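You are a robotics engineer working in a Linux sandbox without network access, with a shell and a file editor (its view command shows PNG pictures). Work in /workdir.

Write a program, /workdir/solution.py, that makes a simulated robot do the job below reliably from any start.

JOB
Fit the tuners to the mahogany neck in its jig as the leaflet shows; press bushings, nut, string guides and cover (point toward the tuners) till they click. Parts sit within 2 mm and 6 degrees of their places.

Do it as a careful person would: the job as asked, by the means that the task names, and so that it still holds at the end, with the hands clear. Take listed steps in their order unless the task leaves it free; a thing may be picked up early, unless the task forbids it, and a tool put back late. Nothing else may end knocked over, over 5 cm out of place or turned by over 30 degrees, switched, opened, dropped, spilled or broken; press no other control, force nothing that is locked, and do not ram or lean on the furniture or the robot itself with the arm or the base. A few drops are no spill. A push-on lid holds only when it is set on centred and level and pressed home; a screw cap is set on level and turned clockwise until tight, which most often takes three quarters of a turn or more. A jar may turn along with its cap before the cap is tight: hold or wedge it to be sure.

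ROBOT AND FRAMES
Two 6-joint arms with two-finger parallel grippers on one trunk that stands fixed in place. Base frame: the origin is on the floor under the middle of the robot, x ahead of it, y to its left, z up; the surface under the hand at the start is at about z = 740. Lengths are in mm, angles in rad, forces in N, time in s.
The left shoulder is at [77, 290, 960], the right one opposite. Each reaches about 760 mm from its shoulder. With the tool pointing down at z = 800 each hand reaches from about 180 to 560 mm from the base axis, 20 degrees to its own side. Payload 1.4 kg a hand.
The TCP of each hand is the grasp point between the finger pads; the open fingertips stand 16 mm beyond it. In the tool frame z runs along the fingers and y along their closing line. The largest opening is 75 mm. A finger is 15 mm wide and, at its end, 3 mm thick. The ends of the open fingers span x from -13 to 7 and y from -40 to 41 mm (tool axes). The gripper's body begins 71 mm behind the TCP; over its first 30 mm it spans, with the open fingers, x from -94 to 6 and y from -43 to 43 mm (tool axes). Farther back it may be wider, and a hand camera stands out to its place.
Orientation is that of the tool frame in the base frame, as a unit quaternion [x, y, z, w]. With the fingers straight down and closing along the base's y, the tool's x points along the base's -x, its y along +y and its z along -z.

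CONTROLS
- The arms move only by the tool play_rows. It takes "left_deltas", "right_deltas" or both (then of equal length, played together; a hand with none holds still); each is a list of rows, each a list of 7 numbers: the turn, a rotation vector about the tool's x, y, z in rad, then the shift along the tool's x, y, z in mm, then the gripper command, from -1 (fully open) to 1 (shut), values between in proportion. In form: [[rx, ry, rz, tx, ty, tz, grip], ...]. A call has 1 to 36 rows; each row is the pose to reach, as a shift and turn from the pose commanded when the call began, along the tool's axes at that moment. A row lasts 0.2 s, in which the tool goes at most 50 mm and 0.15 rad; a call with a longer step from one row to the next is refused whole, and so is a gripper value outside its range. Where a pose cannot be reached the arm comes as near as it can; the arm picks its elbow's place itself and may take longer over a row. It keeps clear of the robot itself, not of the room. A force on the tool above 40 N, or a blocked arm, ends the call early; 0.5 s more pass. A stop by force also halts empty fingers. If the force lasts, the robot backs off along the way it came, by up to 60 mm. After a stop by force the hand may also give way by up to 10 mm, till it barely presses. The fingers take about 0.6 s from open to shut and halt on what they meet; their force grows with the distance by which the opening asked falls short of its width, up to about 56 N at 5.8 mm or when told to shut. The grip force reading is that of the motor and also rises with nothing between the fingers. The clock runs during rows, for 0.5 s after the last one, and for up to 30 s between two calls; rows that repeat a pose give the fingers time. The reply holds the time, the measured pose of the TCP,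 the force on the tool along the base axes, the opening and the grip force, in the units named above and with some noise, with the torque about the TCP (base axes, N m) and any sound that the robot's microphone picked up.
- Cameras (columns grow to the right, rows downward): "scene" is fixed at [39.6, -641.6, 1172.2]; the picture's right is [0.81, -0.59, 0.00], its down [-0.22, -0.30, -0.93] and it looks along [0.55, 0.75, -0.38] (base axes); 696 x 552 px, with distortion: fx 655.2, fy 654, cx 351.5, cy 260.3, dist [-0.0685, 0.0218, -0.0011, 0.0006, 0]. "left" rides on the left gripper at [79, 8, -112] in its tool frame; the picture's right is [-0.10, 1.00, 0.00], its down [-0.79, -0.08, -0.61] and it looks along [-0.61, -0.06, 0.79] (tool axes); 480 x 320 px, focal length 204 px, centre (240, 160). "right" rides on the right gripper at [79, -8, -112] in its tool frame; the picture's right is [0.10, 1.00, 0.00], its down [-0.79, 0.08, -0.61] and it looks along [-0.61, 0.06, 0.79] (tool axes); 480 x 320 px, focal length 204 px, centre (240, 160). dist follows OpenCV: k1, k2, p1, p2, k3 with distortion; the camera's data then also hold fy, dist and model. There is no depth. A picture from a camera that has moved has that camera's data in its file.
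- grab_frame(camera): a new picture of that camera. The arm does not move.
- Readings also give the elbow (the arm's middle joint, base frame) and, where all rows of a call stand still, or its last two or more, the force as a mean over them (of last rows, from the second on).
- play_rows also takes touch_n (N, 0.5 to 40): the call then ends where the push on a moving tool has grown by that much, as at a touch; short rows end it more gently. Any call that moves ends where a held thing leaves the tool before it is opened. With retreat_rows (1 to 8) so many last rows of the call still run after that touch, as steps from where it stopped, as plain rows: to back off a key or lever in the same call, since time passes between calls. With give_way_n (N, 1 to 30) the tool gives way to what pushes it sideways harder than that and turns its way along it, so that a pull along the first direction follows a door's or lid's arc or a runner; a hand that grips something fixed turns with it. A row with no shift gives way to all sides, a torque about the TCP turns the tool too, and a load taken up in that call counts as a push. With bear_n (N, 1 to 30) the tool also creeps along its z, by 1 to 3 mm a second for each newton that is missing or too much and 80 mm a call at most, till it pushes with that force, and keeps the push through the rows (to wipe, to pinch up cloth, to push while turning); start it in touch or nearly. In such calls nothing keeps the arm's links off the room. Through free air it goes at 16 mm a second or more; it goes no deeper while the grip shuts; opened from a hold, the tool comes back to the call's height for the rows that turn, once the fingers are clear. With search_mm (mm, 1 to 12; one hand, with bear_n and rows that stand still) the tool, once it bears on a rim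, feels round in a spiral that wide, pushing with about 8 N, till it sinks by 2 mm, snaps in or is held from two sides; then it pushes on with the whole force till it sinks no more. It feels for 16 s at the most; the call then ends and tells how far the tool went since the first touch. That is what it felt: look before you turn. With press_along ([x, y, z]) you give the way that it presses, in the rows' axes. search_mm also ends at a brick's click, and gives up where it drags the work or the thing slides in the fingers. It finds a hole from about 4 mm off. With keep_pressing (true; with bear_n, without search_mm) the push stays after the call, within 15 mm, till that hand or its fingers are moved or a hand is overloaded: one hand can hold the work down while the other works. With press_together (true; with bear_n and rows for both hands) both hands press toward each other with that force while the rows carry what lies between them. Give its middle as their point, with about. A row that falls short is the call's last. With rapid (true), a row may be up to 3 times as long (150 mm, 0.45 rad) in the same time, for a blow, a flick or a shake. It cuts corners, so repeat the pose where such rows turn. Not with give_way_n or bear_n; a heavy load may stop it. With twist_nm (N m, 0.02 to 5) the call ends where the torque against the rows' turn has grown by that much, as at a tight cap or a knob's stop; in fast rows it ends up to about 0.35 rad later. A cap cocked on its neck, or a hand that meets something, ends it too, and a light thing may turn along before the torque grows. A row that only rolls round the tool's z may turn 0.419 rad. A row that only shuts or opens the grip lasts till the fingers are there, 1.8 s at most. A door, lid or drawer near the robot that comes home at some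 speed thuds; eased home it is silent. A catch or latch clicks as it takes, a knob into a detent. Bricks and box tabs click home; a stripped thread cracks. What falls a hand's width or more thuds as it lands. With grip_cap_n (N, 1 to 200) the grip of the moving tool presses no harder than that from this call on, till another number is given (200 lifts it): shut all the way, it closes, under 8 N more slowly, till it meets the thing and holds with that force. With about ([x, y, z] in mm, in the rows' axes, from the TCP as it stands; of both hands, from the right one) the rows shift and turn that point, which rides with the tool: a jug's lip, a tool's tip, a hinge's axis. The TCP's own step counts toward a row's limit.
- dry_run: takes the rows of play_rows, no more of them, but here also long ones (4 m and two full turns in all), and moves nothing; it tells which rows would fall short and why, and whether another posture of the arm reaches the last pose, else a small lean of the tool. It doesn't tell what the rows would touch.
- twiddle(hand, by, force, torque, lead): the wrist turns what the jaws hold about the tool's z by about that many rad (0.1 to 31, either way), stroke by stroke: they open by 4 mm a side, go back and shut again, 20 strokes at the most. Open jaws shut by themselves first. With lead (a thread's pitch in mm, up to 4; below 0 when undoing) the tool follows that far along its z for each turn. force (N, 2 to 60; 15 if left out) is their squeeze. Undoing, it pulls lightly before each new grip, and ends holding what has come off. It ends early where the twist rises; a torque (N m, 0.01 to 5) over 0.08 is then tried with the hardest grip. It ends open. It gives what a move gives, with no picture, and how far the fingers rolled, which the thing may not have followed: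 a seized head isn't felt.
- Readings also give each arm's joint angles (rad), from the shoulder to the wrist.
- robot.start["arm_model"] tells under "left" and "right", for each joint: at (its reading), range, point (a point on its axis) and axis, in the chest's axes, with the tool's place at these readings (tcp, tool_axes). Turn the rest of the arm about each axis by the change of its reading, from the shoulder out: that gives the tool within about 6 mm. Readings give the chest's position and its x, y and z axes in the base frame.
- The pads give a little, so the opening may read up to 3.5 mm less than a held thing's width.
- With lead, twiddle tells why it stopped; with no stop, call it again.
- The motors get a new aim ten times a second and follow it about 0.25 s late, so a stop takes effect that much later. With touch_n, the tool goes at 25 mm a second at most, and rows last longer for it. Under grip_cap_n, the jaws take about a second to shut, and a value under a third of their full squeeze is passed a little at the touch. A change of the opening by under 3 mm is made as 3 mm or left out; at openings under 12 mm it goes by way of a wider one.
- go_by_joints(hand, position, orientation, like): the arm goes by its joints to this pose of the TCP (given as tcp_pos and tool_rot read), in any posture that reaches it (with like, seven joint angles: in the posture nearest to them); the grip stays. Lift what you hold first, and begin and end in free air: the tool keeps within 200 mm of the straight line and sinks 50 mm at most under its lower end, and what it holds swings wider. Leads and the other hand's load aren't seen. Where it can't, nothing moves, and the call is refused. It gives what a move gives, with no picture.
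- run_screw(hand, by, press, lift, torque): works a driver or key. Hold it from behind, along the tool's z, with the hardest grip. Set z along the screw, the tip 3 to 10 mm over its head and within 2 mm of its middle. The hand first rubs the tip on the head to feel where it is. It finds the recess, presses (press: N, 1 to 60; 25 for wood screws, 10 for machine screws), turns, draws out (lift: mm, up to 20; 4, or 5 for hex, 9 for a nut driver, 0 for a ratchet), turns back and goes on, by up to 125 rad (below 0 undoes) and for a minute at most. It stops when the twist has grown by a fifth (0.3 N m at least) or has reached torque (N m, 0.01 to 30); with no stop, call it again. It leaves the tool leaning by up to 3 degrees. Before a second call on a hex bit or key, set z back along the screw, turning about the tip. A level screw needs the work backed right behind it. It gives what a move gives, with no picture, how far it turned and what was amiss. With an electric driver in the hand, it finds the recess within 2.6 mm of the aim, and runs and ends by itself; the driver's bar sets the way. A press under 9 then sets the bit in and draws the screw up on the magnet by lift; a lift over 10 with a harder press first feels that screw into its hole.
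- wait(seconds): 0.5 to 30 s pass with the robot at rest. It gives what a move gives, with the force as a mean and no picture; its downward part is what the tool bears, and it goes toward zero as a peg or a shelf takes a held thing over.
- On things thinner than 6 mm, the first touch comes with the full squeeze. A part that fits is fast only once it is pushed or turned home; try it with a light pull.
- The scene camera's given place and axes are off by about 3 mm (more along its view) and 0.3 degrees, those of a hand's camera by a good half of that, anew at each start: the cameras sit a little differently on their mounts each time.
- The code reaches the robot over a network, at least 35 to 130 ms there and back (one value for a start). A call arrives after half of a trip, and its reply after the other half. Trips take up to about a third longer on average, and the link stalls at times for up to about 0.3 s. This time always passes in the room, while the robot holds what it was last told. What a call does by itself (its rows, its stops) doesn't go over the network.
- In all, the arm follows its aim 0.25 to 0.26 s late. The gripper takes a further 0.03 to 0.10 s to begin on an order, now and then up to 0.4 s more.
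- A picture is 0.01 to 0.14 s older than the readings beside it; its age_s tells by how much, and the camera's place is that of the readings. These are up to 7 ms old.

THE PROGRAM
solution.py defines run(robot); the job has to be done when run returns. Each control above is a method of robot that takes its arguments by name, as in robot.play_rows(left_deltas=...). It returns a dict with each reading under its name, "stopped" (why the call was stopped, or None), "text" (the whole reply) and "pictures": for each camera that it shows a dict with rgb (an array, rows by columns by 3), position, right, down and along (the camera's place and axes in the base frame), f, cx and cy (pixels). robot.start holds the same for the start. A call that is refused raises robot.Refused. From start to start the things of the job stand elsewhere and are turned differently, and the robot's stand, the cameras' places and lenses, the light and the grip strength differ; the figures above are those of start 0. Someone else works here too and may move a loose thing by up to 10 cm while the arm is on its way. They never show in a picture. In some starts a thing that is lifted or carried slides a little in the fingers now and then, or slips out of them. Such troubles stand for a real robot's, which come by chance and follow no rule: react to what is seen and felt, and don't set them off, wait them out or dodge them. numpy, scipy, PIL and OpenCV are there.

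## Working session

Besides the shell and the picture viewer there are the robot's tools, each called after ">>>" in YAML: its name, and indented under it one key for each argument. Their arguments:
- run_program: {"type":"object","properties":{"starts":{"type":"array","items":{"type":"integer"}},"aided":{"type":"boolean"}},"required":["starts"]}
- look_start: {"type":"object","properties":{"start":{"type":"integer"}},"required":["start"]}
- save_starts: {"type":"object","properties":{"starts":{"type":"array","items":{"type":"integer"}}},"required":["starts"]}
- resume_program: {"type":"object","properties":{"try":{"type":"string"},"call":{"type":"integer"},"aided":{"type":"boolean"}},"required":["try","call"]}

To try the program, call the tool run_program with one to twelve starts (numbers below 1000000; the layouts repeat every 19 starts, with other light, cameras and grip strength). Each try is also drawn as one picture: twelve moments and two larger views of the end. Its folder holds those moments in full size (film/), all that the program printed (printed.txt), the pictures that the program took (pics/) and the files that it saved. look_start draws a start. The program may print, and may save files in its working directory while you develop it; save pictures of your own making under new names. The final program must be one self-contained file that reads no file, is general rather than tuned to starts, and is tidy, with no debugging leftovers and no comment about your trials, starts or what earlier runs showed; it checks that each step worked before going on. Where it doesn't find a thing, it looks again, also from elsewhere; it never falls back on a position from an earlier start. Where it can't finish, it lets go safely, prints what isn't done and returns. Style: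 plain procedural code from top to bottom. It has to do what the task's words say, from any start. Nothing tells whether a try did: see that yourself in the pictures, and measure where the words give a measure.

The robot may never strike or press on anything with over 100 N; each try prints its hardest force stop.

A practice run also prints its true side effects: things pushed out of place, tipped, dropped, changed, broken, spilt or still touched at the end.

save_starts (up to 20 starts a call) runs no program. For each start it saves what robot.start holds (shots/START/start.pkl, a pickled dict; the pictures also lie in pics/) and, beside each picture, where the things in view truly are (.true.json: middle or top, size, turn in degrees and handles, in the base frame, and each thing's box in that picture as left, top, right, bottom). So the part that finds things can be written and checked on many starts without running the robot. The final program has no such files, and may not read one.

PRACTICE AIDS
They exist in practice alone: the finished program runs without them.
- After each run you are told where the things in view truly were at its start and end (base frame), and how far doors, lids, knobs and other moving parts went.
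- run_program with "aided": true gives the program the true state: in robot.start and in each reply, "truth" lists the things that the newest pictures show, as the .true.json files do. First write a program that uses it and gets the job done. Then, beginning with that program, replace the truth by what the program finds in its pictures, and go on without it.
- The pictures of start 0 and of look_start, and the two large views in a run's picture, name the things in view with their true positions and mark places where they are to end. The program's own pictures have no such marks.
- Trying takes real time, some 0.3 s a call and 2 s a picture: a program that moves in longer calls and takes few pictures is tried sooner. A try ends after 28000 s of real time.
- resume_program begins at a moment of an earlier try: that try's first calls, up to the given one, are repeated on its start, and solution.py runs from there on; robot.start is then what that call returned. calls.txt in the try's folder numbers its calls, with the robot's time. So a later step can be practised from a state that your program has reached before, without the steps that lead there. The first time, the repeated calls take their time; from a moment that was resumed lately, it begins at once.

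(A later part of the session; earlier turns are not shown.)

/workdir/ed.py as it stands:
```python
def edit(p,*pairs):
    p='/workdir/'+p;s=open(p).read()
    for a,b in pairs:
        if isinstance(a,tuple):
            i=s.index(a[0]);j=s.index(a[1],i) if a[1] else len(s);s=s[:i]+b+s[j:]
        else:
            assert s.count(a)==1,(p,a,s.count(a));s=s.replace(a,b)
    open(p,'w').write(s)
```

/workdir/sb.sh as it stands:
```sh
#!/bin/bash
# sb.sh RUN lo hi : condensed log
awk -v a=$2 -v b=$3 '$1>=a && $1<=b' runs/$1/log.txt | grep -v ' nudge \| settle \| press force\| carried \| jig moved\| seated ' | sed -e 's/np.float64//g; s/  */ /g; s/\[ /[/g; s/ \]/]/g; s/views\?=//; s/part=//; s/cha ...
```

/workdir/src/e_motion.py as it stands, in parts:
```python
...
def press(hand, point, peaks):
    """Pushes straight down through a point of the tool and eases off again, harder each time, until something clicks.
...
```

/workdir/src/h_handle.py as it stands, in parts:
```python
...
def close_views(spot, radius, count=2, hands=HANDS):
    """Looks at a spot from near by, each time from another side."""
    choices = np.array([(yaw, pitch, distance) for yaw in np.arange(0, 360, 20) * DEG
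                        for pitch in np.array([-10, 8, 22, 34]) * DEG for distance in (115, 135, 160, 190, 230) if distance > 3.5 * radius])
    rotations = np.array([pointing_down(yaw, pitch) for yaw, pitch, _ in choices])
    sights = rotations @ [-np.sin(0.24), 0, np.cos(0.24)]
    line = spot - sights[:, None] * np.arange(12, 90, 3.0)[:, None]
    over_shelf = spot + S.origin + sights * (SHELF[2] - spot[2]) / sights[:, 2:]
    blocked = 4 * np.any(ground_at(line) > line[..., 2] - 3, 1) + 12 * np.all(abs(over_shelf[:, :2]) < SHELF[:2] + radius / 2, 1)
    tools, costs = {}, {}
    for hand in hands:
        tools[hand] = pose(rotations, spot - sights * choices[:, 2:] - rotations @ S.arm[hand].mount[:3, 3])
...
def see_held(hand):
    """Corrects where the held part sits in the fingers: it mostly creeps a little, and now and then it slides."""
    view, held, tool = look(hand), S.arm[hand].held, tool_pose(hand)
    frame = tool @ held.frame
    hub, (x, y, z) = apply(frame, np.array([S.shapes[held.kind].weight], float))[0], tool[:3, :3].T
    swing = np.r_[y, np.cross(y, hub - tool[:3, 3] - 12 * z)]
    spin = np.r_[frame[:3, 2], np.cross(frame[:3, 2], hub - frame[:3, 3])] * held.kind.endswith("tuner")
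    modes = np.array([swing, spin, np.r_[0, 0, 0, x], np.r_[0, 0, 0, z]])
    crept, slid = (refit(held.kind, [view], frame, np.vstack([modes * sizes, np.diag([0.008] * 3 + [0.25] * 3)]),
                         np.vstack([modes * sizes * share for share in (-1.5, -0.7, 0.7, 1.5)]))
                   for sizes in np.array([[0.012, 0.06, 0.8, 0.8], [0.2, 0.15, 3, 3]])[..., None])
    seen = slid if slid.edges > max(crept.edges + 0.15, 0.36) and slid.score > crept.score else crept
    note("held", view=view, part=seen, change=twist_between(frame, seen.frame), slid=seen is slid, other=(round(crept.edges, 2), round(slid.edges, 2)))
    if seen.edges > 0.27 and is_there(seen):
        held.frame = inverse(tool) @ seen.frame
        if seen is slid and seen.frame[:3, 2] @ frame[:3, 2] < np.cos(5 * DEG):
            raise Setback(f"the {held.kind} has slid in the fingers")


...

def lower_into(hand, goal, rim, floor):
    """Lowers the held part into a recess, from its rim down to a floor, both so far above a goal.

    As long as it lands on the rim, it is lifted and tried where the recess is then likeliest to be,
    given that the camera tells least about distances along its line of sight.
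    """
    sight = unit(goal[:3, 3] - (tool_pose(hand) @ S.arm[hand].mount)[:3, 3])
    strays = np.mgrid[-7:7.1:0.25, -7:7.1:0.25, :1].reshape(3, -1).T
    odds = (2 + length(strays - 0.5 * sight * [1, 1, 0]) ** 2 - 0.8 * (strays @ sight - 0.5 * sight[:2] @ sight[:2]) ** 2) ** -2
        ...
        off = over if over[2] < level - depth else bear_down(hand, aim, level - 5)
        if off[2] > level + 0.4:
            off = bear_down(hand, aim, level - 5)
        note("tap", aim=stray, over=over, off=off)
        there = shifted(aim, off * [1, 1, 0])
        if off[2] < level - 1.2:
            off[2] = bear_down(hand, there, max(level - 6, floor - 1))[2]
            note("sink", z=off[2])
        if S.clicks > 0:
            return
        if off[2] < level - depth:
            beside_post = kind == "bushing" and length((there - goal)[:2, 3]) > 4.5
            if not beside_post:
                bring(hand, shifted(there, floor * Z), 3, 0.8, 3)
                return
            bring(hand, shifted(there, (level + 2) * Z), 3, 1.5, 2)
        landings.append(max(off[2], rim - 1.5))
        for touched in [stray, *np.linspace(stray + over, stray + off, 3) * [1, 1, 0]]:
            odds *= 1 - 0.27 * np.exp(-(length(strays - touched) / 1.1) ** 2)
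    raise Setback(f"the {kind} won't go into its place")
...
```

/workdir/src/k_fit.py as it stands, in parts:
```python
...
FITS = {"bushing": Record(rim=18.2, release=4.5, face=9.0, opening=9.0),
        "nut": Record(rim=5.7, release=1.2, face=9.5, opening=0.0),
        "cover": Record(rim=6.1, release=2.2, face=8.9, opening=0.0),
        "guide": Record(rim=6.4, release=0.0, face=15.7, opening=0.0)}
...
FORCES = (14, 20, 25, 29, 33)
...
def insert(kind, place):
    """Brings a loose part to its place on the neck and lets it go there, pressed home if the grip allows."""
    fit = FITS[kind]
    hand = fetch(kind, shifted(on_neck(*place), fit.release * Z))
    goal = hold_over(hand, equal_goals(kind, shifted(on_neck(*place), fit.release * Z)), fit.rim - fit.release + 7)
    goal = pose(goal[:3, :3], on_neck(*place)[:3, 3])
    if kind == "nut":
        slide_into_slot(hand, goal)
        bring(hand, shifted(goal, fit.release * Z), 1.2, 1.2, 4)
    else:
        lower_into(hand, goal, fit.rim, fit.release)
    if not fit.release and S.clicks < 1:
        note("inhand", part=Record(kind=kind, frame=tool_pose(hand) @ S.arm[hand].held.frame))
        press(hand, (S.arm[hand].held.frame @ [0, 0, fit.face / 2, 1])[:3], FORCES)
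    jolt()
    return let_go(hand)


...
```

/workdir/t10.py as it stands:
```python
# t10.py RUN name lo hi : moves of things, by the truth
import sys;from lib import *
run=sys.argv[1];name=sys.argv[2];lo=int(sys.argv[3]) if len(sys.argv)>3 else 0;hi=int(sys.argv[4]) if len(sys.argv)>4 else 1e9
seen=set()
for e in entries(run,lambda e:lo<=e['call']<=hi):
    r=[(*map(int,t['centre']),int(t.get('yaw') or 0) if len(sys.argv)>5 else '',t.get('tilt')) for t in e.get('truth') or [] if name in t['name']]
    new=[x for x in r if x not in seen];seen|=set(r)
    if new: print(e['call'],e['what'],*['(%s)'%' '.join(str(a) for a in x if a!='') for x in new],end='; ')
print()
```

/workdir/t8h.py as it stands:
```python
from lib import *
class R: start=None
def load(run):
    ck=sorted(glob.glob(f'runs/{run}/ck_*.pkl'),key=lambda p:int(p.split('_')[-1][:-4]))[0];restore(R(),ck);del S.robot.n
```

View /workdir/v/a.png

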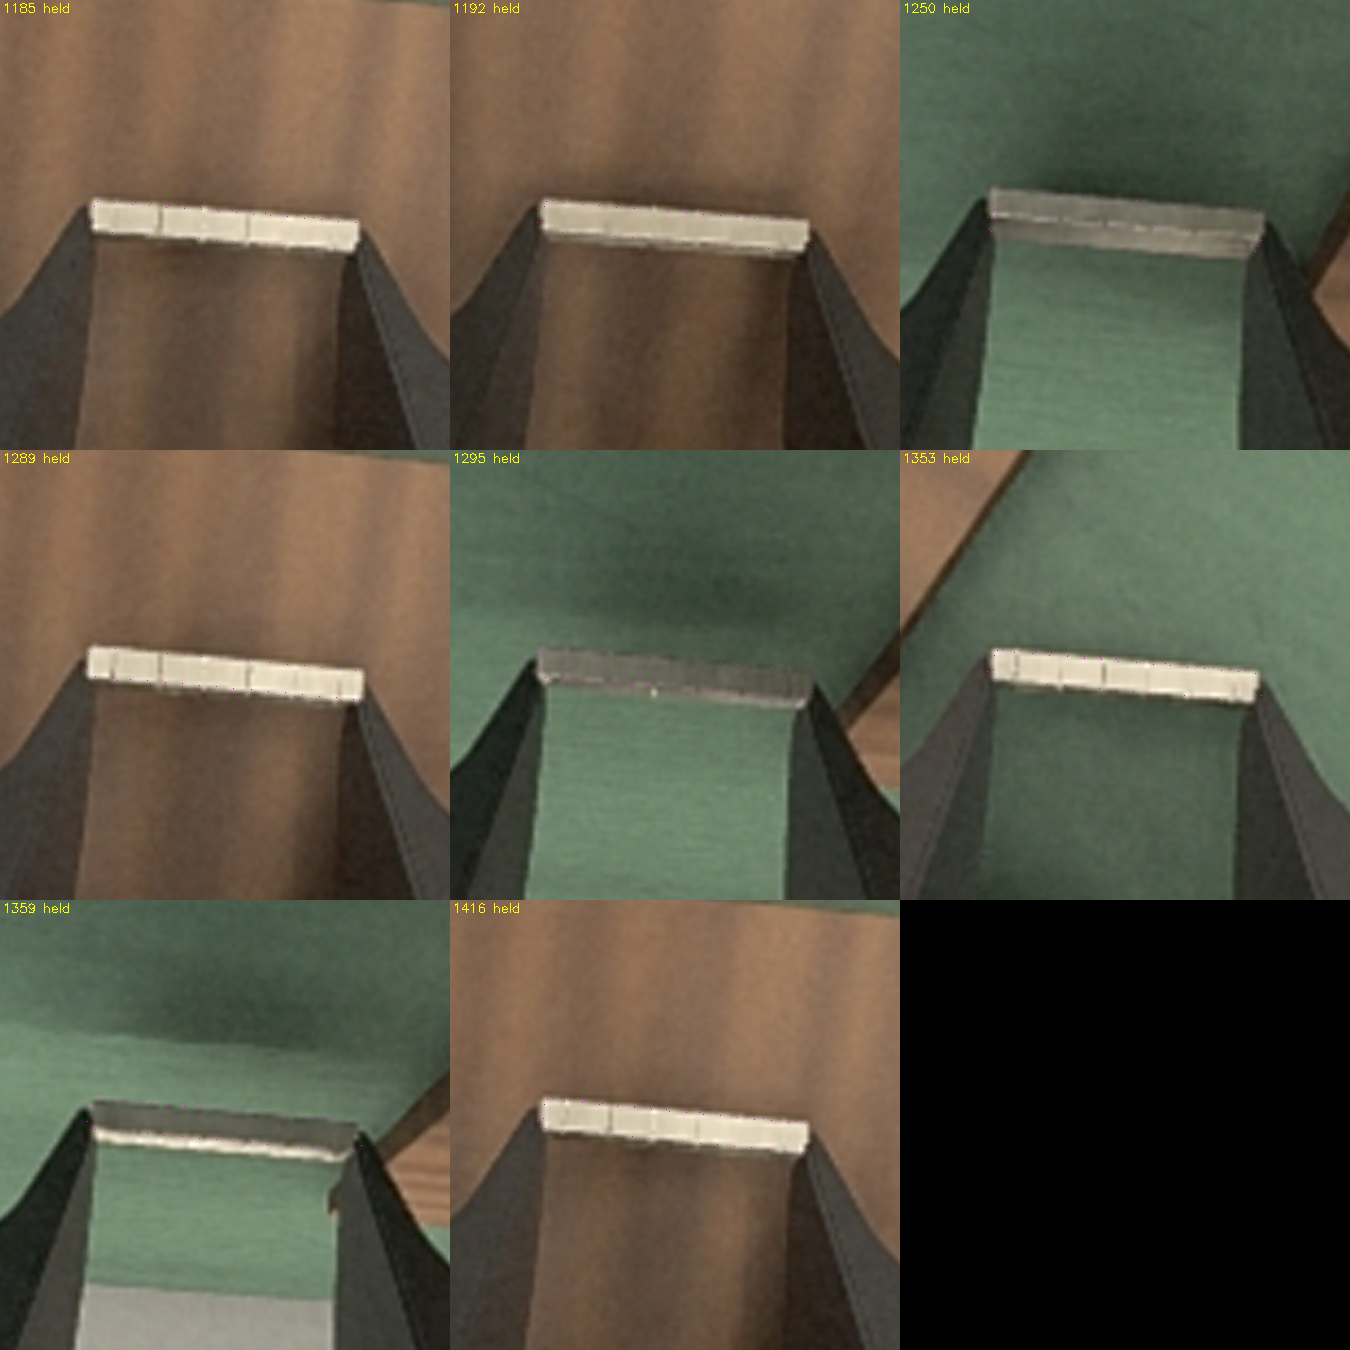

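```bash
cd /workdir && cat t33.py | head -40; grep -h "slid=True" runs/05[6-9]*/log.txt runs/060*/log.txt | wc -l; for r in runs/05[6-9]* runs/060*; do grep "slid=True" $r/log.txt | sed -e 's/np.float64//g; s/  */ /g; s/\[ /[/g; s/ \]/]/g; s/views\?=//; s/part=//; s/change=/ch=/; s/slid=True other=//' | sed "s|^|$(basename $r) |" | cut -c1-170; done
```

```text
# held fits with several swing priors, against the true tilt
import lib,os
from t8h import *
NAME={'bushing':'bushing','far tuner':'bass','near tuner':'treble','nut':'nut','cover':'cover','guide':'guide'}
rows=[]
for d in sorted(sum((glob.glob(f'runs/{p}*') for p in sys.argv[1:]),[])):
    run=os.path.basename(d);load(run)
    ck=sorted(glob.glob(f'runs/{run}/ck_*.pkl'),key=lambda p:int(p.split('_')[-1][:-4]))[-1];restore(R(),ck);del S.robot.n
    c=S.origin-np.r_[(S.state[25:27]+S.state[59:61])/2,0]
    for e in entries(run,lambda e:e['what']=='held' and 'tuner' not in e['part'].kind):
        S.body=e['body'];map_ground();p=e['part']
        T=[t for t in e['truth'] or [] if NAME[p.kind] in t['name'] and length(np.array(t['centre'])-c-mid(p))<14]
        if not T: continue
        t=min(T,key=lambda t:length(np.array(t['centre'])-c-mid(p)))
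        view=fat(e['view']);ch=e['change'];frame=pose(turn(-ch[:3])@p.frame[:3,:3],p.frame[:3,3]-ch[3:])
        tool=view.camera@inverse(S.arm[view.hand].mount)
        hub,(x,y,z)=apply(frame,np.array([S.shapes[p.kind].weight],float))[0],tool[:3,:3].T
        swing=np.r_[y,np.cross(y,hub-tool[:3,3]-12*z)]
        modes=np.array([swing,np.r_[0,0,0,x],np.r_[0,0,0,z]])
        out=[]
        for sizes in np.array([[0.012,.8,.8],[.06,.8,.8],[.2,.8,.8],[.2,3,3]])[...,None]:
            s=refit(p.kind,[view],frame,np.vstack([modes*sizes,np.diag([0.008]*3+[0.25]*3)]),np.vstack([modes*sizes*share for share in (-1.5,-.7,.7,1.5)]))
            out.append((tilt(s),s.edges,s.score))
        sight=unit(hub-view.camera[:3,3]);ang=np.degrees(np.arccos(abs(sight@frame[:3,2])))
        rows.append((run,e['call'],p.kind,ang,t['tilt'],tilt(Record(frame=frame)),out))
pickle.dump(rows,open('t33.pkl','wb'))
for kind in ('bushing','guide','nut','cover'):
    Rr=[r for r in rows if r[2]==kind]
    if not Rr: continue
    good=[r for r in Rr if abs(r[4]-r[5])<4];bad=[r for r in Rr if abs(r[4]-r[5])>=4]
    print(kind,len(good),'prior %.1f'%np.sqrt(np.mean([(r[4]-r[5])**2 for r in good])),[round(float(np.sqrt(np.mean([(r[4]-r[6][k][0])**2 for r in good]))),1) for k in range(4)])
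    for r in bad: print('  ',r[0][:3],r[0][9:],r[1],'view%.0f true %d prior %.0f |'%r[3:6],*['%.0f e%.2f s%.0f;'%o for o in r[6]])
24
059_start13 1505 held m113/9 <nut [0.9 108. 807.] t18 c0.86 e0.78> ch=[17.7 0. -0.2 0. 1.6 3.9] ((0.57), (0.78))
059_start13 1780 held m233/71 <guide [-18.2 75.4 790.3] t1 c0.91 e0.55> ch=[-0.6 1. 0. -1.6 -0.9 -0.3] ((0.34), (0.55))
059_start2 1262 held m126/104 <bushing [76.1 266.5 752.9] t63 c0.83 e0.50> ch=[-9.3 5.3 -0. -1. -1.9 -2.5] ((0.27), (0.5))
059_start3 260 held m383/107 <far tuner [23.9 43.8 774.3] t1 c0.18 e0.57> ch=[0.1 0.7 8.4 1.5 1.4 0.8] ((0.24), (0.57))
059_start3 1510 held m106/0 <bushing [-176.3 160.2 757.4] t106 c0.09 e0.57> ch=[-1.5 0. -0. -0. -2.1 -2.3] ((0.31), (0.57))
059_start9 2048 held m82/48 <bushing [-25.3 43.7 798.6] t1 c0.59 e0.60> ch=[-0.3 -1.2 -0. -0.2 0.1 -4.1] ((0.27), (0.6))
059_start9 2132 held m70/22 <nut [-132.4 323.5 760.2] t22 c0.82 e0.55> ch=[-8.7 4.3 0.3 0.4 0.5 -0.6] ((0.4), (0.55))
059_start9 2139 held m116/11 <nut [-131.2 323. 760.3] t3 c0.32 e0.78> ch=[-13.3 -13.4 -0.2 1.1 -1.1 0.6] ((0.63), (0.78))
059_start9 2641 held m54/0 <guide [-177.3 -0.6 757.4] t92 c0.71 e0.50> ch=[-10.7 -2.8 0. -0.1 0.3 -2.3] ((0.21), (0.5))
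059_start9 2647 held m70/1 <guide [-175.5 -0.3 758.9] t104 c0.78 e0.64> ch=[1. 0.3 -0. -0.1 0.4 -1.8] ((0.2), (0.64))
060_start2 640 held m237/49 <bushing [-21.8 -34.9 802.2] t17 c0.64 e0.65> ch=[15.4 8.7 -0.1 -1.4 2.5 -1.] ((0.49), (0.65))
060_start2 1185 held m120/0 <nut [2.8 -156. 765.8] t5 c0.98 e0.81> ch=[13.8 -0. 0.3 0. 2. 4.3] ((0.46), (0.81))
060_start2 1289 held m115/0 <nut [1.7 -155.3 764.6] t1 c1.02 e0.78> ch=[7.3 0. -0.1 -0. 1.3 3.4] ((0.51), (0.78))
060_start2 1353 held m45/0 <nut [9.8 -298.4 756.8] t6 c1.01 e0.83> ch=[6.8 -12. -0. 1.5 0.9 4.3] ((0.46), (0.83))
060_start2 1416 held m120/0 <nut [0.8 -154.8 766.1] t6 c0.98 e0.83> ch=[14.2 -0.1 -0.3 -0. 1.9 4.5] ((0.43), (0.83))
060_start2 1479 held m121/0 <nut [2.2 -153.3 764.3] t6 c0.98 e0.83> ch=[14.2 -0.1 0.2 -0. 2.4 4.5] ((0.45), (0.83))
060_start2 1543 held m113/0 <nut [3.5 -156.1 762.6] t5 c0.99 e0.82> ch=[13.3 -0. 0.4 -0. 1.8 4.1] ((0.46), (0.82))
060_start3 2035 held m219/53 <guide [-23.4 71.8 788.9] t7 c0.89 e0.71> ch=[-3.2 5.6 0. -2.3 -1.3 -1.6] ((0.49), (0.71))
060_start3 2130 held m213/50 <guide [-22.8 72.9 788.4] t6 c0.94 e0.76> ch=[-3. 5.3 0.1 -2.2 -1.3 -1.9] ((0.6), (0.76))
060_start6 960 held m61/0 <bushing [-136.3 -16.5 763.] t78 c0.26 e0.45> ch=[-1.7 -1. -0. -0.3 0.7 -2.9] ((0.27), (0.45))
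060_start6 1378 held m132/17 <nut [-101.5 -144.4 764.4] t1 c1.00 e0.79> ch=[6.5 3.7 0.1 -0.5 0.8 3.3] ((0.48), (0.79))
060_start6 1442 held m137/19 <nut [-101.1 -143.1 762.6] t1 c1.02 e0.80> ch=[6.6 3.8 -0.5 -0.4 0.7 3.3] ((0.51), (0.8))
060_start6 1922 held m211/56 <guide [-22.2 72.4 789.4] t5 c0.91 e0.60> ch=[-2.4 4.1 0. -3. -1.8 -1.4] ((0.36), (0.6))
060_start8 1245 held m101/0 <nut [24. -152.7 763.3] t1 c1.01 e0.76> ch=[6.3 1.7 0.1 -0.4 1.4 2.6] ((0.54), (0.76))
```

```bash
cd /workdir && python t10.py 059_start13 nut 1490 1530 y; python t10.py 059_start13 guide 1770 1790; python t10.py 059_start2 bushing 1250 1270;  python t10.py 059_start9 nut 2120 2145; python t10.py 060_start2 bushing 625 660; python t10.py 060_start3 guide 2000 2200; python t10.py 060_start6 nut 1365 1450; python t10.py 060_start6 guide 1900 1930; python t10.py 060_start8 nut 1230 1260; ./sb.sh 060_start3 1900 2260 170 | grep -v "measure\|inspect"
```

```text
1494 before (415 403 754 -92 0); 1498 shut (415 403 754 -91 0); 1505 held (542 88 807 -90 3); 1511 held (416 402 765 -92 0); 1514 aside (415 403 754 -91 1); 
1773 shut (466 224 745 74); 1780 held (524 57 800 2); 1784 tap (524 56 791 2); 1785 sink (524 55 791 2); 1786 inhand (524 55 789 2); 
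1255 shut (363 -166 783 0) (363 -206 783 0) (321 -166 783 0) (182 -122 746 64) (321 -206 783 0) (363 -126 783 0); 1262 held (416 95 755 57); 1270 held (416 97 758 78); 
2125 shut (391 369 752 90); 2132 held (411 255 767 12); 2139 held (411 257 766 6); 2145 held (411 253 766 17); 
625 tap (246 16 744 0) (363 -206 783 0) (229 106 753 0) (182 -117 746 73) (319 -206 801 19) (179 -181 744 0); 630 tap (322 -204 801 18); 635 tap (321 -203 801 19); 638 tap (319 -205 801 19); 640 held (321 -205 807 19); 647 held (321 -454 757 2); 649 aside (320 -454 745 2); 
2001 aside (364 104 745 71); 2013 inspect (365 104 744 73); 2027 shut (364 105 744 74); 2035 held (421 55 798 5); 2042 held (311 308 765 57); 2045 aside (313 307 754 58); 2059 jig (311 308 753 73); 2122 shut (313 307 754 73); 2130 held (422 56 799 3); 2137 held (311 306 766 57); 2140 aside (314 306 754 57); 2153 jig (314 305 753 73); 2185 shut (312 306 753 73); 2193 held (422 56 799 1); 2195 tap (425 55 791 0); 2199 tap (425 54 792 0); 
1367 before (393 -164 751 90); 1371 shut (392 -165 752 90); 1378 held (391 -162 766 8); 1384 held (391 -164 764 79); 1386 aside (392 -164 752 79); 1399 jig (392 -164 751 90); 1435 shut (394 -164 752 90); 1442 held (391 -161 764 7); 1449 held (388 -160 763 23); 
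1901 inspect (512 54 786 0); 
1230 before (319 -186 751 90); 1236 shut (319 -186 752 90); 1245 held (416 -170 765 7); 1252 held (309 90 753 22); 1255 aside (309 89 745 21); 
1908 shut miss=[-0.7 -1. 0.4 0.9 -1.6 1.9] width=9.30
1915 held m59/47 <guide [19.5 72.4 791.7] t0 c-0.05 e0.27> ch=[-0. -0. 0. 0.7 -0.1 1.5]
1920 tap aim=[0.5 0. 0.] over=[0.7 -0.4 7.1] off=[0.6 -0.8 3.7]
1921 sink z=3.36
1926 tap aim=[-0.2 0. 0.] over=[-1.4 1.4 8.9] off=[0.5 -0.7 5.4]
1929 tap aim=[0.8 0.5 0.] over=[0. -0.7 8.7] off=[0.4 -1.1 6.8]
1933 tap aim=[-1. -0.2 0.] over=[0.3 -0.5 8.2] off=[1.4 -0.7 4.9]
1934 sink z=3.58
1940 tap aim=[2.2 0.2 0.] over=[0.4 0.4 7.9] off=[1.4 1.4 6.4]
1946 tap aim=[0. 1. 0.] over=[0.3 0. 9.] off=[0.1 -0.1 7.3]
1952 tap aim=[-1.8 0. 0.] over=[0.1 -0.1 8.4] off=[0.7 -0.5 7.5]
1955 held m64/52 <guide [18.7 71.6 790.2] t0 c0.38 e0.20> ch=[0. 0.1 0. -0.6 0. -1.1]
1960 tap aim=[2.5 -0.5 0.] over=[-0.7 0.4 7.3] off=[-0.9 -0.2 3.7]
1961 sink z=3.38
1964 inhand <guide [21.2 71.9 781.3] t1 c0.00 e0.00>
1966 >> play_rows heard: snap
1969 checkpoint name=string guide 1
1981 plan left width=11.00 direct=False cost=6.41
1986 before m119/43 <guide [-129. 424.3 751.4] t74 c0.80 e0.35> ch=[0. -0. -0.2 0.3 0.3 -0.]
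1991 shut miss=[-0.4 0.3 0.1 -1.5 0.2 -0.5] width=9.30
1998 held m129/11 <guide [-78. 129.3 753.5] t73 c0.88 e0.28> ch=[0. 0. 0. -0.5 -0.4 0.3]
2001 aside off=[-0.5 -0.1 0. 1.9 -0.8 0.7] <guide [-74.2 127.8 741.5] t73 c0.00 e0.00>
2015 plan left width=11.00 direct=True cost=2.84
2020 before m113/0 <guide [-71.2 125.1 741.5] t73 c0.04 e0.38> ch=[-0. 0. 0.1 0.8 -0.6 0.]
2027 shut miss=[-0.2 0. -0.4 -0.3 0.8 -0.1] width=9.30
2035 held m219/53 <guide [-23.4 71.8 788.9] t7 c0.89 e0.71> ch=[-3.2 5.6 0. -2.3 -1.3 -1.6] slid=True other=((0.49), (0.71))
2035 setback the guide has slid in the fingers
2042 held m134/33 <guide [-127.3 334.1 762.1] t63 c0.70 e0.46> ch=[0. -0. -0. 0.3 0.4 0.9]
2045 aside off=[0.4 0.1 -0.2 0.3 0.5 1.3] <guide [-124.9 332.9 750.3] t63 c0.00 e0.00>
2100 recount m349/103,m293/171,m305/240,m234/80 found=<guide [-127.1 331.8 750.5] t73 c0.53 e0.24>
2112 plan left width=11.00 direct=True cost=2.81
2118 before m66/0 <guide [-126.2 333.1 750.8] t73 c0.62 e0.35> ch=[-0. 0. 0. 1.7 -0.2 0.]
2122 shut miss=[0.2 0.1 0.3 1.4 -0.5 0.] width=9.30
2130 held m213/50 <guide [-22.8 72.9 788.4] t6 c0.94 e0.76> ch=[-3. 5.3 0.1 -2.2 -1.3 -1.9] slid=True other=((0.6), (0.76))
2130 setback the guide has slid in the fingers
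2137 held m130/29 <guide [-127. 333.7 762.1] t63 c0.84 e0.45> ch=[0. -0. 0. 0.2 0.3 0.6]
2140 aside off=[0. -0.1 0. 1.3 0.3 0.6] <guide [-124.9 332.9 750.3] t63 c0.00 e0.00>
2176 plan left width=11.00 direct=True cost=2.82
2181 before m73/0 <guide [-124. 330.7 750.8] t73 c0.68 e0.40> ch=[-0. 0. 0. 1.1 0.6 0.]
2185 shut miss=[0.3 0.5 0.1 -1. 1.3 -0.7] width=9.30
2193 held m186/35 <guide [-21.3 73.7 790.3] t1 c0.91 e0.60> ch=[-0. 0. 0. -0.1 -0.1 -0.1]
2195 tap aim=[0. 0. 0.] over=[0.1 0.3 7.6] off=[1. -1.1 3.6]
2196 sink z=3.26
2199 tap aim=[-0.5 0. 0.] over=[0.5 -0.2 7.9] off=[1.3 -2.5 4.2]
2200 sink z=3.92
2204 tap aim=[-0.5 0.5 0.] over=[0.4 0.3 8.5] off=[-0.7 0.6 4.7]
2205 sink z=4.45
2210 tap aim=[-0.8 -0.8 0.] over=[-0.2 -0.4 9.1] off=[1.8 -2.2 4.2]
2211 sink z=3.98
2214 tap aim=[1. 0.5 0.] over=[-0.2 -0.6 8.8] off=[1.8 -1.9 4.5]
2215 sink z=4.30
2219 tap aim=[-1.2 -0.2 0.] over=[0.4 -0.4 8.9] off=[2.4 -3.6 4.7]
2220 sink z=4.41
2225 tap aim=[0.5 1.2 0.] over=[1.4 -0.5 8.4] off=[0.2 -0.1 4.9]
2226 sink z=4.35
2229 held m189/38 <guide [-19.4 74.5 791.7] t0 c0.89 e0.60> ch=[-0. 0. -0. -0.1 -0.2 -0.1]
2232 tap aim=[-1.5 0.2 0.] over=[-0.1 -0.1 7.7] off=[-1.3 0.5 4.5]
2233 sink z=4.24
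2237 tap aim=[0.2 -0.5 0.] over=[-0.3 -0.2 8.] off=[-0.2 -0.4 3.]
2238 sink z=1.60
2241 inhand <guide [-18. 71.9 779.2] t1 c0.00 e0.00>
```

```bash
cd /workdir && sed -n 140,330p src/d_parts.py
```

```text
                         attitudes=attitudes(tipped((0, 63, 180)), tipped((15, 30, 45, 80, 95, 115, 135, 158)), range(0, 360, 15))),
        "guide": shape(guide, {STEEL: (0, 0, 10)}, 1.1, weight=(0, 0, 11.5), spins=0, lever=0, needed=2, scatter=6,
                       rests=[(*tipped((73,)), 40), (-Z, 15)],
                       attitudes=attitudes(tipped((73, 180)), tipped((0, 20, 40, 57, 90, 108, 128, 155)), range(0, 360, 12))),
        "nut": shape(nut, {IVORY: (0, 0, 5)}, 1.8, weight=(0, 0, 5), spins=2, lever=90, needed=1, scatter=10,
                     rests=[(Z, 16), (Y, 36), (-Y, 36), (-Z, 16)],
                     attitudes=attitudes([Y, Z], rolled_nut, range(0, 180, 5))),
        "cover": shape(cover, {IVORY: (0, 0, 7.5)}, 1.7, weight=(0, 0, 6), spins=1, lever=25, needed=1, scatter=6,
                       rests=[(Z, 14), *((up, 60) for up in tipped((38, -38))), (-Z, 30)],
                       attitudes=attitudes([Z, -Z], tipped((14, 28, 42, 60), range(0, 360, 45)), range(0, 360, 10))),
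    }


# ---------------------------------------------------------------- finding parts in pictures

MAP_CORNER, MAP_SIZE = np.array([-330, -450]), (660, 1130)
# Tones of the surfaces behind the parts, and how far they vary.
BACKDROP = {"mat": (0, 0, 0, 0.035, 0.035, 0.14), "wood": (0.53, -0.08, -0.2, 0.05, 0.06, 0.16),
            "jig": (0.43, -0.18, 0.45, 0.04, 0.07, 0.16), "nest": (-0.2, 0.62, -0.1, 0.1, 0.1, 0.2),
            "mahogany": (0.7, -0.06, -0.2, 0.08, 0.07, 0.2), "dim": (0.55, -0.15, -0.7, 0.16, 0.2, 0.4),
            "any": (0.3, 0, 0, 2, 2, 2)}


def ground_blocks():
    """What parts may rest on, as (outline of the top, backdrop of top and sides), from low to high."""
    blocks = [(np.array(rectangle(x, 100, 250, 900, TABLE)), TABLE, "any", "any") for x in (TABLE_FRONT - 248, 465)]
    for name, top, side in (("strip", "wood", "dim"), ("board", "wood", "dim"), ("jig", "jig", "dim"),
                            ("nest", "nest", "nest"), ("cork", "dim", "dim")):
        body, *slab = SLABS[name]
        frame = S.body[body]
        blocks.append((apply(frame, np.array(rectangle(*slab))), 754 if slab[-1] > 754 else TABLE, top, side))
        if name == "strip":
            blocks += [(apply(frame, circle(*peg, 8)), 749, "jig", "dim") for peg in PEGS]
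    head = [(k * x, y, HEAD_TOP) for k in (1, -1) for x, y in HEAD_SIDE] + [(k * 22, NUT_EDGE, HEAD_TOP) for k in (1, -1)]
    shank = [(k * neck_half_width(y), y, FINGERBOARD_TOP) for k in (1, -1) for y in (NUT_EDGE, NECK_END)]
    if S.cradle is not None:
        blocks += [(apply(S.cradle, np.array(rectangle(*slab))), TABLE, top, "dim") for *slab, top in CRADLE]
    if S.neck_known:
        neck = S.body["neck"]
        tops = ((head, "mahogany"), (rectangle(0, 103.5, 21.5, 2.6, 20.5), "dim"), (rectangle(0, 98.7, 21.5, 2.2, 23.2), "dim"),
                (shank, "any"), (rectangle(0, 121, 21.5, 15, FINGERBOARD_TOP), "dim"))
        blocks += [(apply(neck, np.array(outline)), neck[2, 3] + 13 * (name == "dim"), name, "dim" if name == "dim" else "any") for outline, name in tops]
    return blocks


def map_ground():
    S.ground = np.full(MAP_SIZE, TABLE, np.float32)
    for outline, _, _, _ in ground_blocks():
        fill(S.ground, (outline[:, :2] - MAP_CORNER)[:, ::-1], float(outline[:, 2].mean()))
    S.footing = cv2.erode(S.ground, np.ones((3, 3)))


def ground_at(points, ground=None):
    cells = np.clip((points[..., :2] - MAP_CORNER + 0.5).astype(int), 0, np.subtract(MAP_SIZE, 1))
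    return (S.ground if ground is None else ground)[cells[..., 0], cells[..., 1]]


def evidence(view):
    """For each material, a map of how well each pixel speaks for it rather than for the bare bench."""
    if getattr(view, "maps", None) is not None:
        return view.maps
    labels = np.zeros(PICTURE, np.uint8)
    for outline, foot, top, side in ground_blocks():
        for points, name in ((np.vstack([outline, outline * [1, 1, 0] + foot * Z]), side), (outline, top)):
            fill(labels, silhouette(view.camera, points), list(BACKDROP).index(name))
    table = np.array(list(BACKDROP.values()), np.float32)[labels]
    mean = cv2.GaussianBlur(table[..., :3], (0, 0), 1.1)
    variance = cv2.GaussianBlur(table[..., :3] ** 2 + table[..., 3:] ** 2, (0, 0), 1.1) - mean**2
    tone, rgb = cv2.GaussianBlur(view.tone, (0, 0), 0.6), cv2.GaussianBlur(view.rgb, (0, 0), 0.6)
    grain = (2.2 / (rgb[..., [0, 2, 1]] + 2)) ** 2
    away = tone - mean
    away[..., 2] = np.where(away[..., 2] < 0, away[..., 2] / 4, away[..., 2])
    strange = np.clip((np.sqrt(np.sum(away**2 / (variance + grain), -1)) - 1.8) / 1.8, 0, 1)
    red, blue, light = np.moveaxis(tone, -1, 0)

    def within(value, low, high, margin):
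        return np.clip(np.minimum(value - low, high - value) / margin + 1, 0, 1)

    glare = within(rgb[..., 1], 238, 999, 20)
    ivory = within(red, 0.24, 0.35, 0.08) * within(blue, -0.06, 0.13, 0.07) * (0.6 + 0.4 * within(light, 0.2, 9, 0.5))
    brass = within(blue, -9, -0.3, 0.17) * within(red, 0.1, 0.8, 0.2)
    steel = within(red, 0.17, 0.33, 0.1) * within(blue, 0.11, 0.3, 0.1)
    ivory, brass, steel = np.maximum(ivory, glare * (blue > -0.05)), np.maximum(brass, glare * 0.8), np.maximum(steel, glare * (blue > 0.05))
    dark = within(light, -9, -0.9, 0.6)
    view.maps = np.array([strange * (1.7 * ivory + 0.3) - 1, strange * (1.7 * brass + 0.3) - 1, 1.2 * dark - 0.4,
                          strange * (0.8 * steel + 0.8) - 0.6, strange * (0.6 - 0.4 * ivory * (light > 0.2)) - 0.12,
                          strange * (0.7 * ivory + 0.6) - 0.3], np.float32)
    view.maps[:, (labels == list(BACKDROP).index("any")) | (view.mask > 0)] = 0
    view.slopes = np.dstack([cv2.Sobel(np.sqrt(view.rgb + 2), cv2.CV_32F, *order, scale=1 / 8) for order in ((1, 0), (0, 1))])
    return view.maps


def choose(weights, count):
    """For each row, so many columns drawn evenly by weight, and the weight that each then stands for."""
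    total = weights.sum(1) + 1e-9
    running = np.cumsum(weights, 1) / total[:, None] + np.arange(len(weights))[:, None]
    wanted = (np.arange(count) + 0.5) / count + np.arange(len(weights))[:, None]
    index = np.searchsorted(running.ravel(), wanted) - weights.shape[1] * np.arange(len(weights))[:, None]
    return np.clip(index, 0, weights.shape[1] - 1), total / count


def sights_of(model, frames, view):
    """The direction to the camera in each part frame, and the nearest tabulated direction."""
    sight = unit(apply(inverse(frames), view.camera[None, :3, 3])[:, 0] - model.weight)
    return sight, (sight @ SIGHTS.T).argmax(1)


def visible_skin(model, frames, view, count):
    """Points spread evenly over what shows of the part, their materials, and the area of each."""
    sight, nearest = sights_of(model, frames, view)
    facing = sight @ model.skin[:, 3:6].T
    index, area = choose(np.maximum(facing, 0) * model.skin_seen[nearest] * model.patch, count)
    skin = model.skin[index]
    mirrored = 2 * np.take_along_axis(facing, index, 1)[..., None] * skin[..., 3:6] - sight[:, None]
    low = (skin[..., 6] == STEEL) & (np.sum(mirrored * frames[:, None, 2, :3], -1) < 0.05)
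    steep = (skin[..., 6] == IVORY) & (np.sum(skin[..., 3:6] * frames[:, None, 2, :3], -1) < 0.45)
    return apply(frames, skin[..., :3]), np.select([low, steep], [MIRROR, SHADED], skin[..., 6]).astype(int), area


def visible_edges(model, frames, view, count):
    """Points spread along the part's outline and creases, their directions, and the length of each."""
    sight, nearest = sights_of(model, frames, view)
    edges = model.edges
    first, second = sight @ edges[:, 6:9].T > 0, sight @ edges[:, 9:12].T > 0
    crease = np.sum(edges[:, 6:9] * edges[:, 9:12], 1) < 0.5
    shown = ((first != second) + 0.5 * (first & second & crease)) * model.edge_seen[nearest]
    index, step = choose(shown * edges[:, 12] * np.sqrt(np.maximum(1 - (sight @ edges[:, 3:6].T) ** 2, 0)), count)
    return apply(frames, edges[index, :3]), edges[index, 3:6] @ np.swapaxes(frames[:, :3, :3], 1, 2), step


def unhidden(view, points, pixels):
    """Which points are behind neither the gripper nor the bench."""
    line = points + np.multiply.outer([1.5, 5, 10, 18], unit(view.camera[:3, 3] - points))
    return (sample(view.mask, pixels, cv2.INTER_NEAREST) == 0) & np.all(ground_at(line, S.footing) < line[..., 2] + 0.5, 0)


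def resting_lift(model, frames):
    """How far each pose has to be raised to just touch the ground."""
    points = apply(frames, model.hull)
    return (ground_at(points, S.footing) - points[..., 2]).max(-1)


def resolution(view, point):
    return FOCAL / max(project(view.camera, point)[1], 1)


def in_sight(view, point, margin=0.0):
    pixel, depth = project(view.camera, np.asarray(point, float))
    border = 3 + margin * FOCAL / max(depth, 1)
    return (depth > 30 and np.all(pixel > border) and np.all(pixel < np.array(PICTURE[::-1]) - border)
            and not view.mask[int(pixel[1]), int(pixel[0])])


def rough_poses(model, views, spot, anchor, count):
    """The poses with a point of the part near a spot that best fit the colours in the views, trying all attitudes."""
    rotations, level = model.attitudes.rotations, model.attitudes.level
    near = ground_at(spot + np.vstack([circle(0, 0, share * (model.radius + 4), 0, 24) for share in (0.3, 0.6, 1)]))
    if np.ptp(near) < 1:
        keep = level | (np.arange(len(level)) % 3 == 0)
        rotations, level = rotations[keep], level[keep]
    steps = np.linspace(-model.scatter, model.scatter, 7)
    shifts = np.array([(x, y, 0) for x in steps for y in steps if np.hypot(x, y) < 1.1 * model.scatter])
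    frames = pose(rotations, spot - rotations @ np.array(anchor, float))
    hull = apply(frames, model.hull).astype(np.float32)
    lifts = np.stack([(ground_at(hull + shift, S.footing) - hull[..., 2]).max(1) for shift in shifts.astype(np.float32)], 1)
    middle = np.median(lifts, 1, keepdims=True)
    frames, score = shifted(frames, middle * Z), 0
    for view in views:
        points, material, area = visible_skin(model, frames, view, 48)
        centres = spot + shifts + lifts[..., None] * Z
        moves = project(view.camera, centres)[0] - project(view.camera, spot + middle[..., None] * Z)[0]
        pixels = project(view.camera, points)[0][:, None].astype(np.float32) + moves[:, :, None].astype(np.float32)
        pixels[..., 1] = np.clip(pixels[..., 1], 0, PICTURE[0] - 1) + (PICTURE[0] * material[:, None]).astype(np.float32)
        maps = evidence(view).reshape(-1, PICTURE[1])
        score = score + sample(maps, pixels).sum(-1) * area[:, None] * min(resolution(view, spot), 1.5)
    best = score.argmax(1)
    rows = np.arange(len(best))
    frames, score = shifted(frames, shifts[best] + (lifts[rows, best][:, None] - middle) * Z), score[rows, best]
    chosen = []
    marks = apply(frames, model.hull[::len(model.hull) // 8]) if model.spins else apply(frames, np.outer([0, 12], Z))
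    for wanted, quota in ((level, count // 2), (~level, count)):
        left = np.where(wanted, score, -np.inf)
        while len(chosen) < quota and left.max() > -np.inf:
            chosen.append(left.argmax())
            left[length(marks - marks[chosen[-1]]).max(1) < 0.2 * model.radius + 1] = -np.inf
    return frames[chosen], level[chosen]


def edge_errors(model, frames, view, reach, count=72):
    """Matches the part's edges in a view; gives their points, gains, errors in pixels and merits."""
    points, tangents, step = visible_edges(model, frames, view, count)
```

```bash
cd /workdir && python - <<'E'
from ed import edit
edit('src/h_handle.py',
("    seen = slid if slid.edges > max(crept.edges + 0.15, 0.36) and slid.score > crept.score else crept",
 "    plausible = held.kind == \"nut\" and crept.edges > 0.4  # a nut's shaded side hardly shows, so a wrong pose may fit better\n    seen = slid if slid.edges > max(crept.edges + 0.15, 0.36) and slid.score > crept.score and not plausible else crept"),
("""        if S.clicks > 0:
            return
        if off[2] < level - depth:
""","""        if kind == "guide" and level - depth <= off[2] < np.median(landings) - 1.5 and S.clicks < 1:
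            press_held(hand, FORCES[:2])
        if S.clicks > 0:
            return
        if off[2] < level - depth:
"""),
("def lower_into(hand, goal, rim, floor):","""def press_held(hand, forces):
    held = S.arm[hand].held
    press(hand, (held.frame @ [0, 0, FITS[held.kind].face / 2, 1])[:3], forces)


def lower_into(hand, goal, rim, floor):"""),
("for pitch in np.array([-10, 8, 22, 34]) * DEG for distance","for pitch in np.array([-10, 8, 22, 34, 46, 58]) * DEG for distance"))
edit('src/k_fit.py',("        press(hand, (S.arm[hand].held.frame @ [0, 0, fit.face / 2, 1])[:3], FORCES)","        press_held(hand, FORCES)"))
E
./sb.sh 060_start11 0 420 150 | grep -v " tap \| sink " | head -60; ls runs/060_start11/ck*; python - <<'E'
import json,glob
for s in range(19):
    T={}
    for f in glob.glob(f'/workdir/shots/{s}/pics/*.true.json'):
        d=json.load(open(f))
        for t in (d if isinstance(d,list) else d.get('things',d.get('truth',[]))):
            c=t.get('centre') or t.get('middle') or t.get('top')
            T[(t['name'],tuple(round(x) for x in c))]=c
    P=[(n,c) for (n,_),c in T.items() if any(k in n for k in('tuner','bush','nut','cover','guide'))]
    import math
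    far=max(P,key=lambda p:min(math.hypot(p[1][0]-77,p[1][1]-290),math.hypot(p[1][0]-77,p[1][1]+290)))
    near=min(P,key=lambda p:p[1][0])
    print(s,far[0][:12],[round(x) for x in far[1]],round(min(math.hypot(far[1][0]-77,far[1][1]-290),math.hypot(far[1][0]-77,far[1][1]+290))),'|',near[0][:12],[round(x) for x in near[1]])
E
```

```text
37 >> play_rows right hand out of reach, approached as far as the arm can: row 4 (row 4: the arm is stretched; short by 6.0 mm and 0.035 rad)
83 survey m361/0,m303/0,m337/0,m203/0,m138/0,m92/0,m297/0,m220/0,m98/0,m62/0,m153/0,m323/0,m340/0,m215/0 found=<cover [-144.8 320.5 748.9] t0 c0.93 e0
83 checkpoint name=finding the things
84 setback no camera gets near
102 measure m348/77,m199/91 <far tuner [18.4 -38.9 765.1] t13 c-0.50 e0.13> off=[-3.2 12.2 1.4 -2.8 -0.9 5.4]
102 setback no camera gets near
120 measure m349/73,m196/88 <far tuner [20.6 -38.4 759.9] t13 c-0.48 e0.10> off=[0.5 13.4 0.8 -0.6 -0.6 0.2]
130 inspect m188/22,m328/108 <far tuner [-87.5 -100.5 744.5] t21 c0.63 e0.19> found=<far tuner [-94. -105.3 746.6] t27 c0.86 e0.38>
132 plan right width=5.80 direct=True cost=4.68
139 before m178/0 <far tuner [-94.3 -105.6 746.6] t28 c0.59 e0.45> ch=[-0.4 -0.5 1. -0.4 -0.3 -0.]
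147 shut miss=[-0.2 0. 0. 1.8 -0.3 0.5] width=4.80
154 held m337/8 <far tuner [24. -37.4 774.4] t1 c0.25 e0.41> ch=[0.4 -0. -11.2 0.5 0.4 1.2]
191 held m393/29 <far tuner [24.3 -36.6 776.9] t2 c0.26 e0.40> ch=[0.5 -0.1 -1.4 0.3 0.5 -0.1]
228 held m388/30 <far tuner [26.8 -32.5 774.8] t0 c0.29 e0.40> ch=[0.7 -0.1 -0.9 0.2 0.5 -0.1]
245 measure m355/77,m202/93 <far tuner [21.5 -37.3 759.9] t0 c0.74 e0.45> off=[0. -0.1 -0.8 0.2 0.5 0.2]
245 checkpoint name=a tuner
246 setback no camera gets near
265 measure m403/115,m267/129 <far tuner [19.9 1.7 762.1] t15 c-0.51 e0.11> off=[-1.9 15.4 0.1 -1.6 -0.7 2.4]
265 setback no camera gets near
285 measure m408/120,m287/132 <far tuner [20. 2.2 761.9] t14 c-0.55 e0.11> off=[2.5 13.4 3.5 -1.5 -0.2 2.2]
285 setback no camera gets near
306 measure m218/23,m269/124 <far tuner [20.7 3. 761.4] t16 c-0.46 e0.13> off=[5.8 14.5 2.2 -0.8 0.6 1.7]
306 setback no camera gets near
324 measure m214/18,m272/127 <far tuner [19.7 2.7 761.7] t15 c-0.46 e0.11> off=[3.6 14.9 0.9 -1.7 0.4 2.]
324 setback no camera gets near
345 measure m410/120,m277/126 <far tuner [21.4 1.8 760.1] t13 c-0.54 e0.10> off=[3. 12.6 1.5 -0.1 -0.4 0.4]
345 setback no camera gets near
364 measure m222/24,m273/127 <far tuner [20.2 3. 761.] t15 c-0.45 e0.11> off=[4.3 14.4 0.8 -1.3 0.8 1.3]
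364 setback no camera gets near
383 measure m218/25,m266/123 <far tuner [19.5 2.8 762.1] t16 c-0.48 e0.11> off=[4.1 15.3 0.3 -2. 0.4 2.4]
383 setback no camera gets near
403 measure m214/19,m270/125 <far tuner [20.9 2.8 760.7] t15 c-0.49 e0.11> off=[5.4 13.7 0.5 -0.6 0.5 1.]
403 setback no camera gets near
runs/060_start11/ck_245.pkl
runs/060_start11/ck_83.pkl
0 bass side tu [565, -140, 767] 511 | string guide [317, 328, 744]
1 bass side tu [533, -101, 762] 494 | bone nut [225, 462, 742]
2 bass side tu [509, -311, 758] 433 | truss rod co [176, 192, 746]
3 bass side tu [578, -176, 768] 514 | tuner bushin [264, 269, 744]
4 bass side tu [550, -160, 761] 491 | string guide [206, 207, 744]
5 treble side  [578, -386, 769] 510 | tuner bushin [279, -59, 744]
6 bass side tu [655, -163, 758] 592 | bone nut [326, 418, 745]
7 treble side  [600, -367, 761] 529 | string guide [280, 58, 753]
8 bass side tu [550, -129, 758] 500 | bone nut [235, 412, 751]
9 bass side tu [638, -207, 767] 567 | bone nut [387, 370, 751]
10 bass side tu [547, -187, 767] 481 | tuner bushin [277, -29, 744]
11 bass side tu [690, -73, 762] 650 | tuner bushin [379, -5, 744]
12 bass side tu [672, -152, 765] 611 | tuner bushin [376, 153, 744]
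13 bass side tu [715, -213, 758] 643 | tuner bushin [376, 234, 744]
14 bass side tu [603, -153, 767] 544 | tuner bushin [376, 195, 744]
15 treble side  [492, -423, 767] 436 | tuner bushin [227, -251, 744]
16 bass side tu [681, -189, 764] 612 | truss rod co [366, 291, 745]
17 bass side tu [614, -215, 758] 542 | bone nut [281, 372, 749]
18 bass side tu [597, -139, 758] 541 | string guide [260, 287, 744]
```

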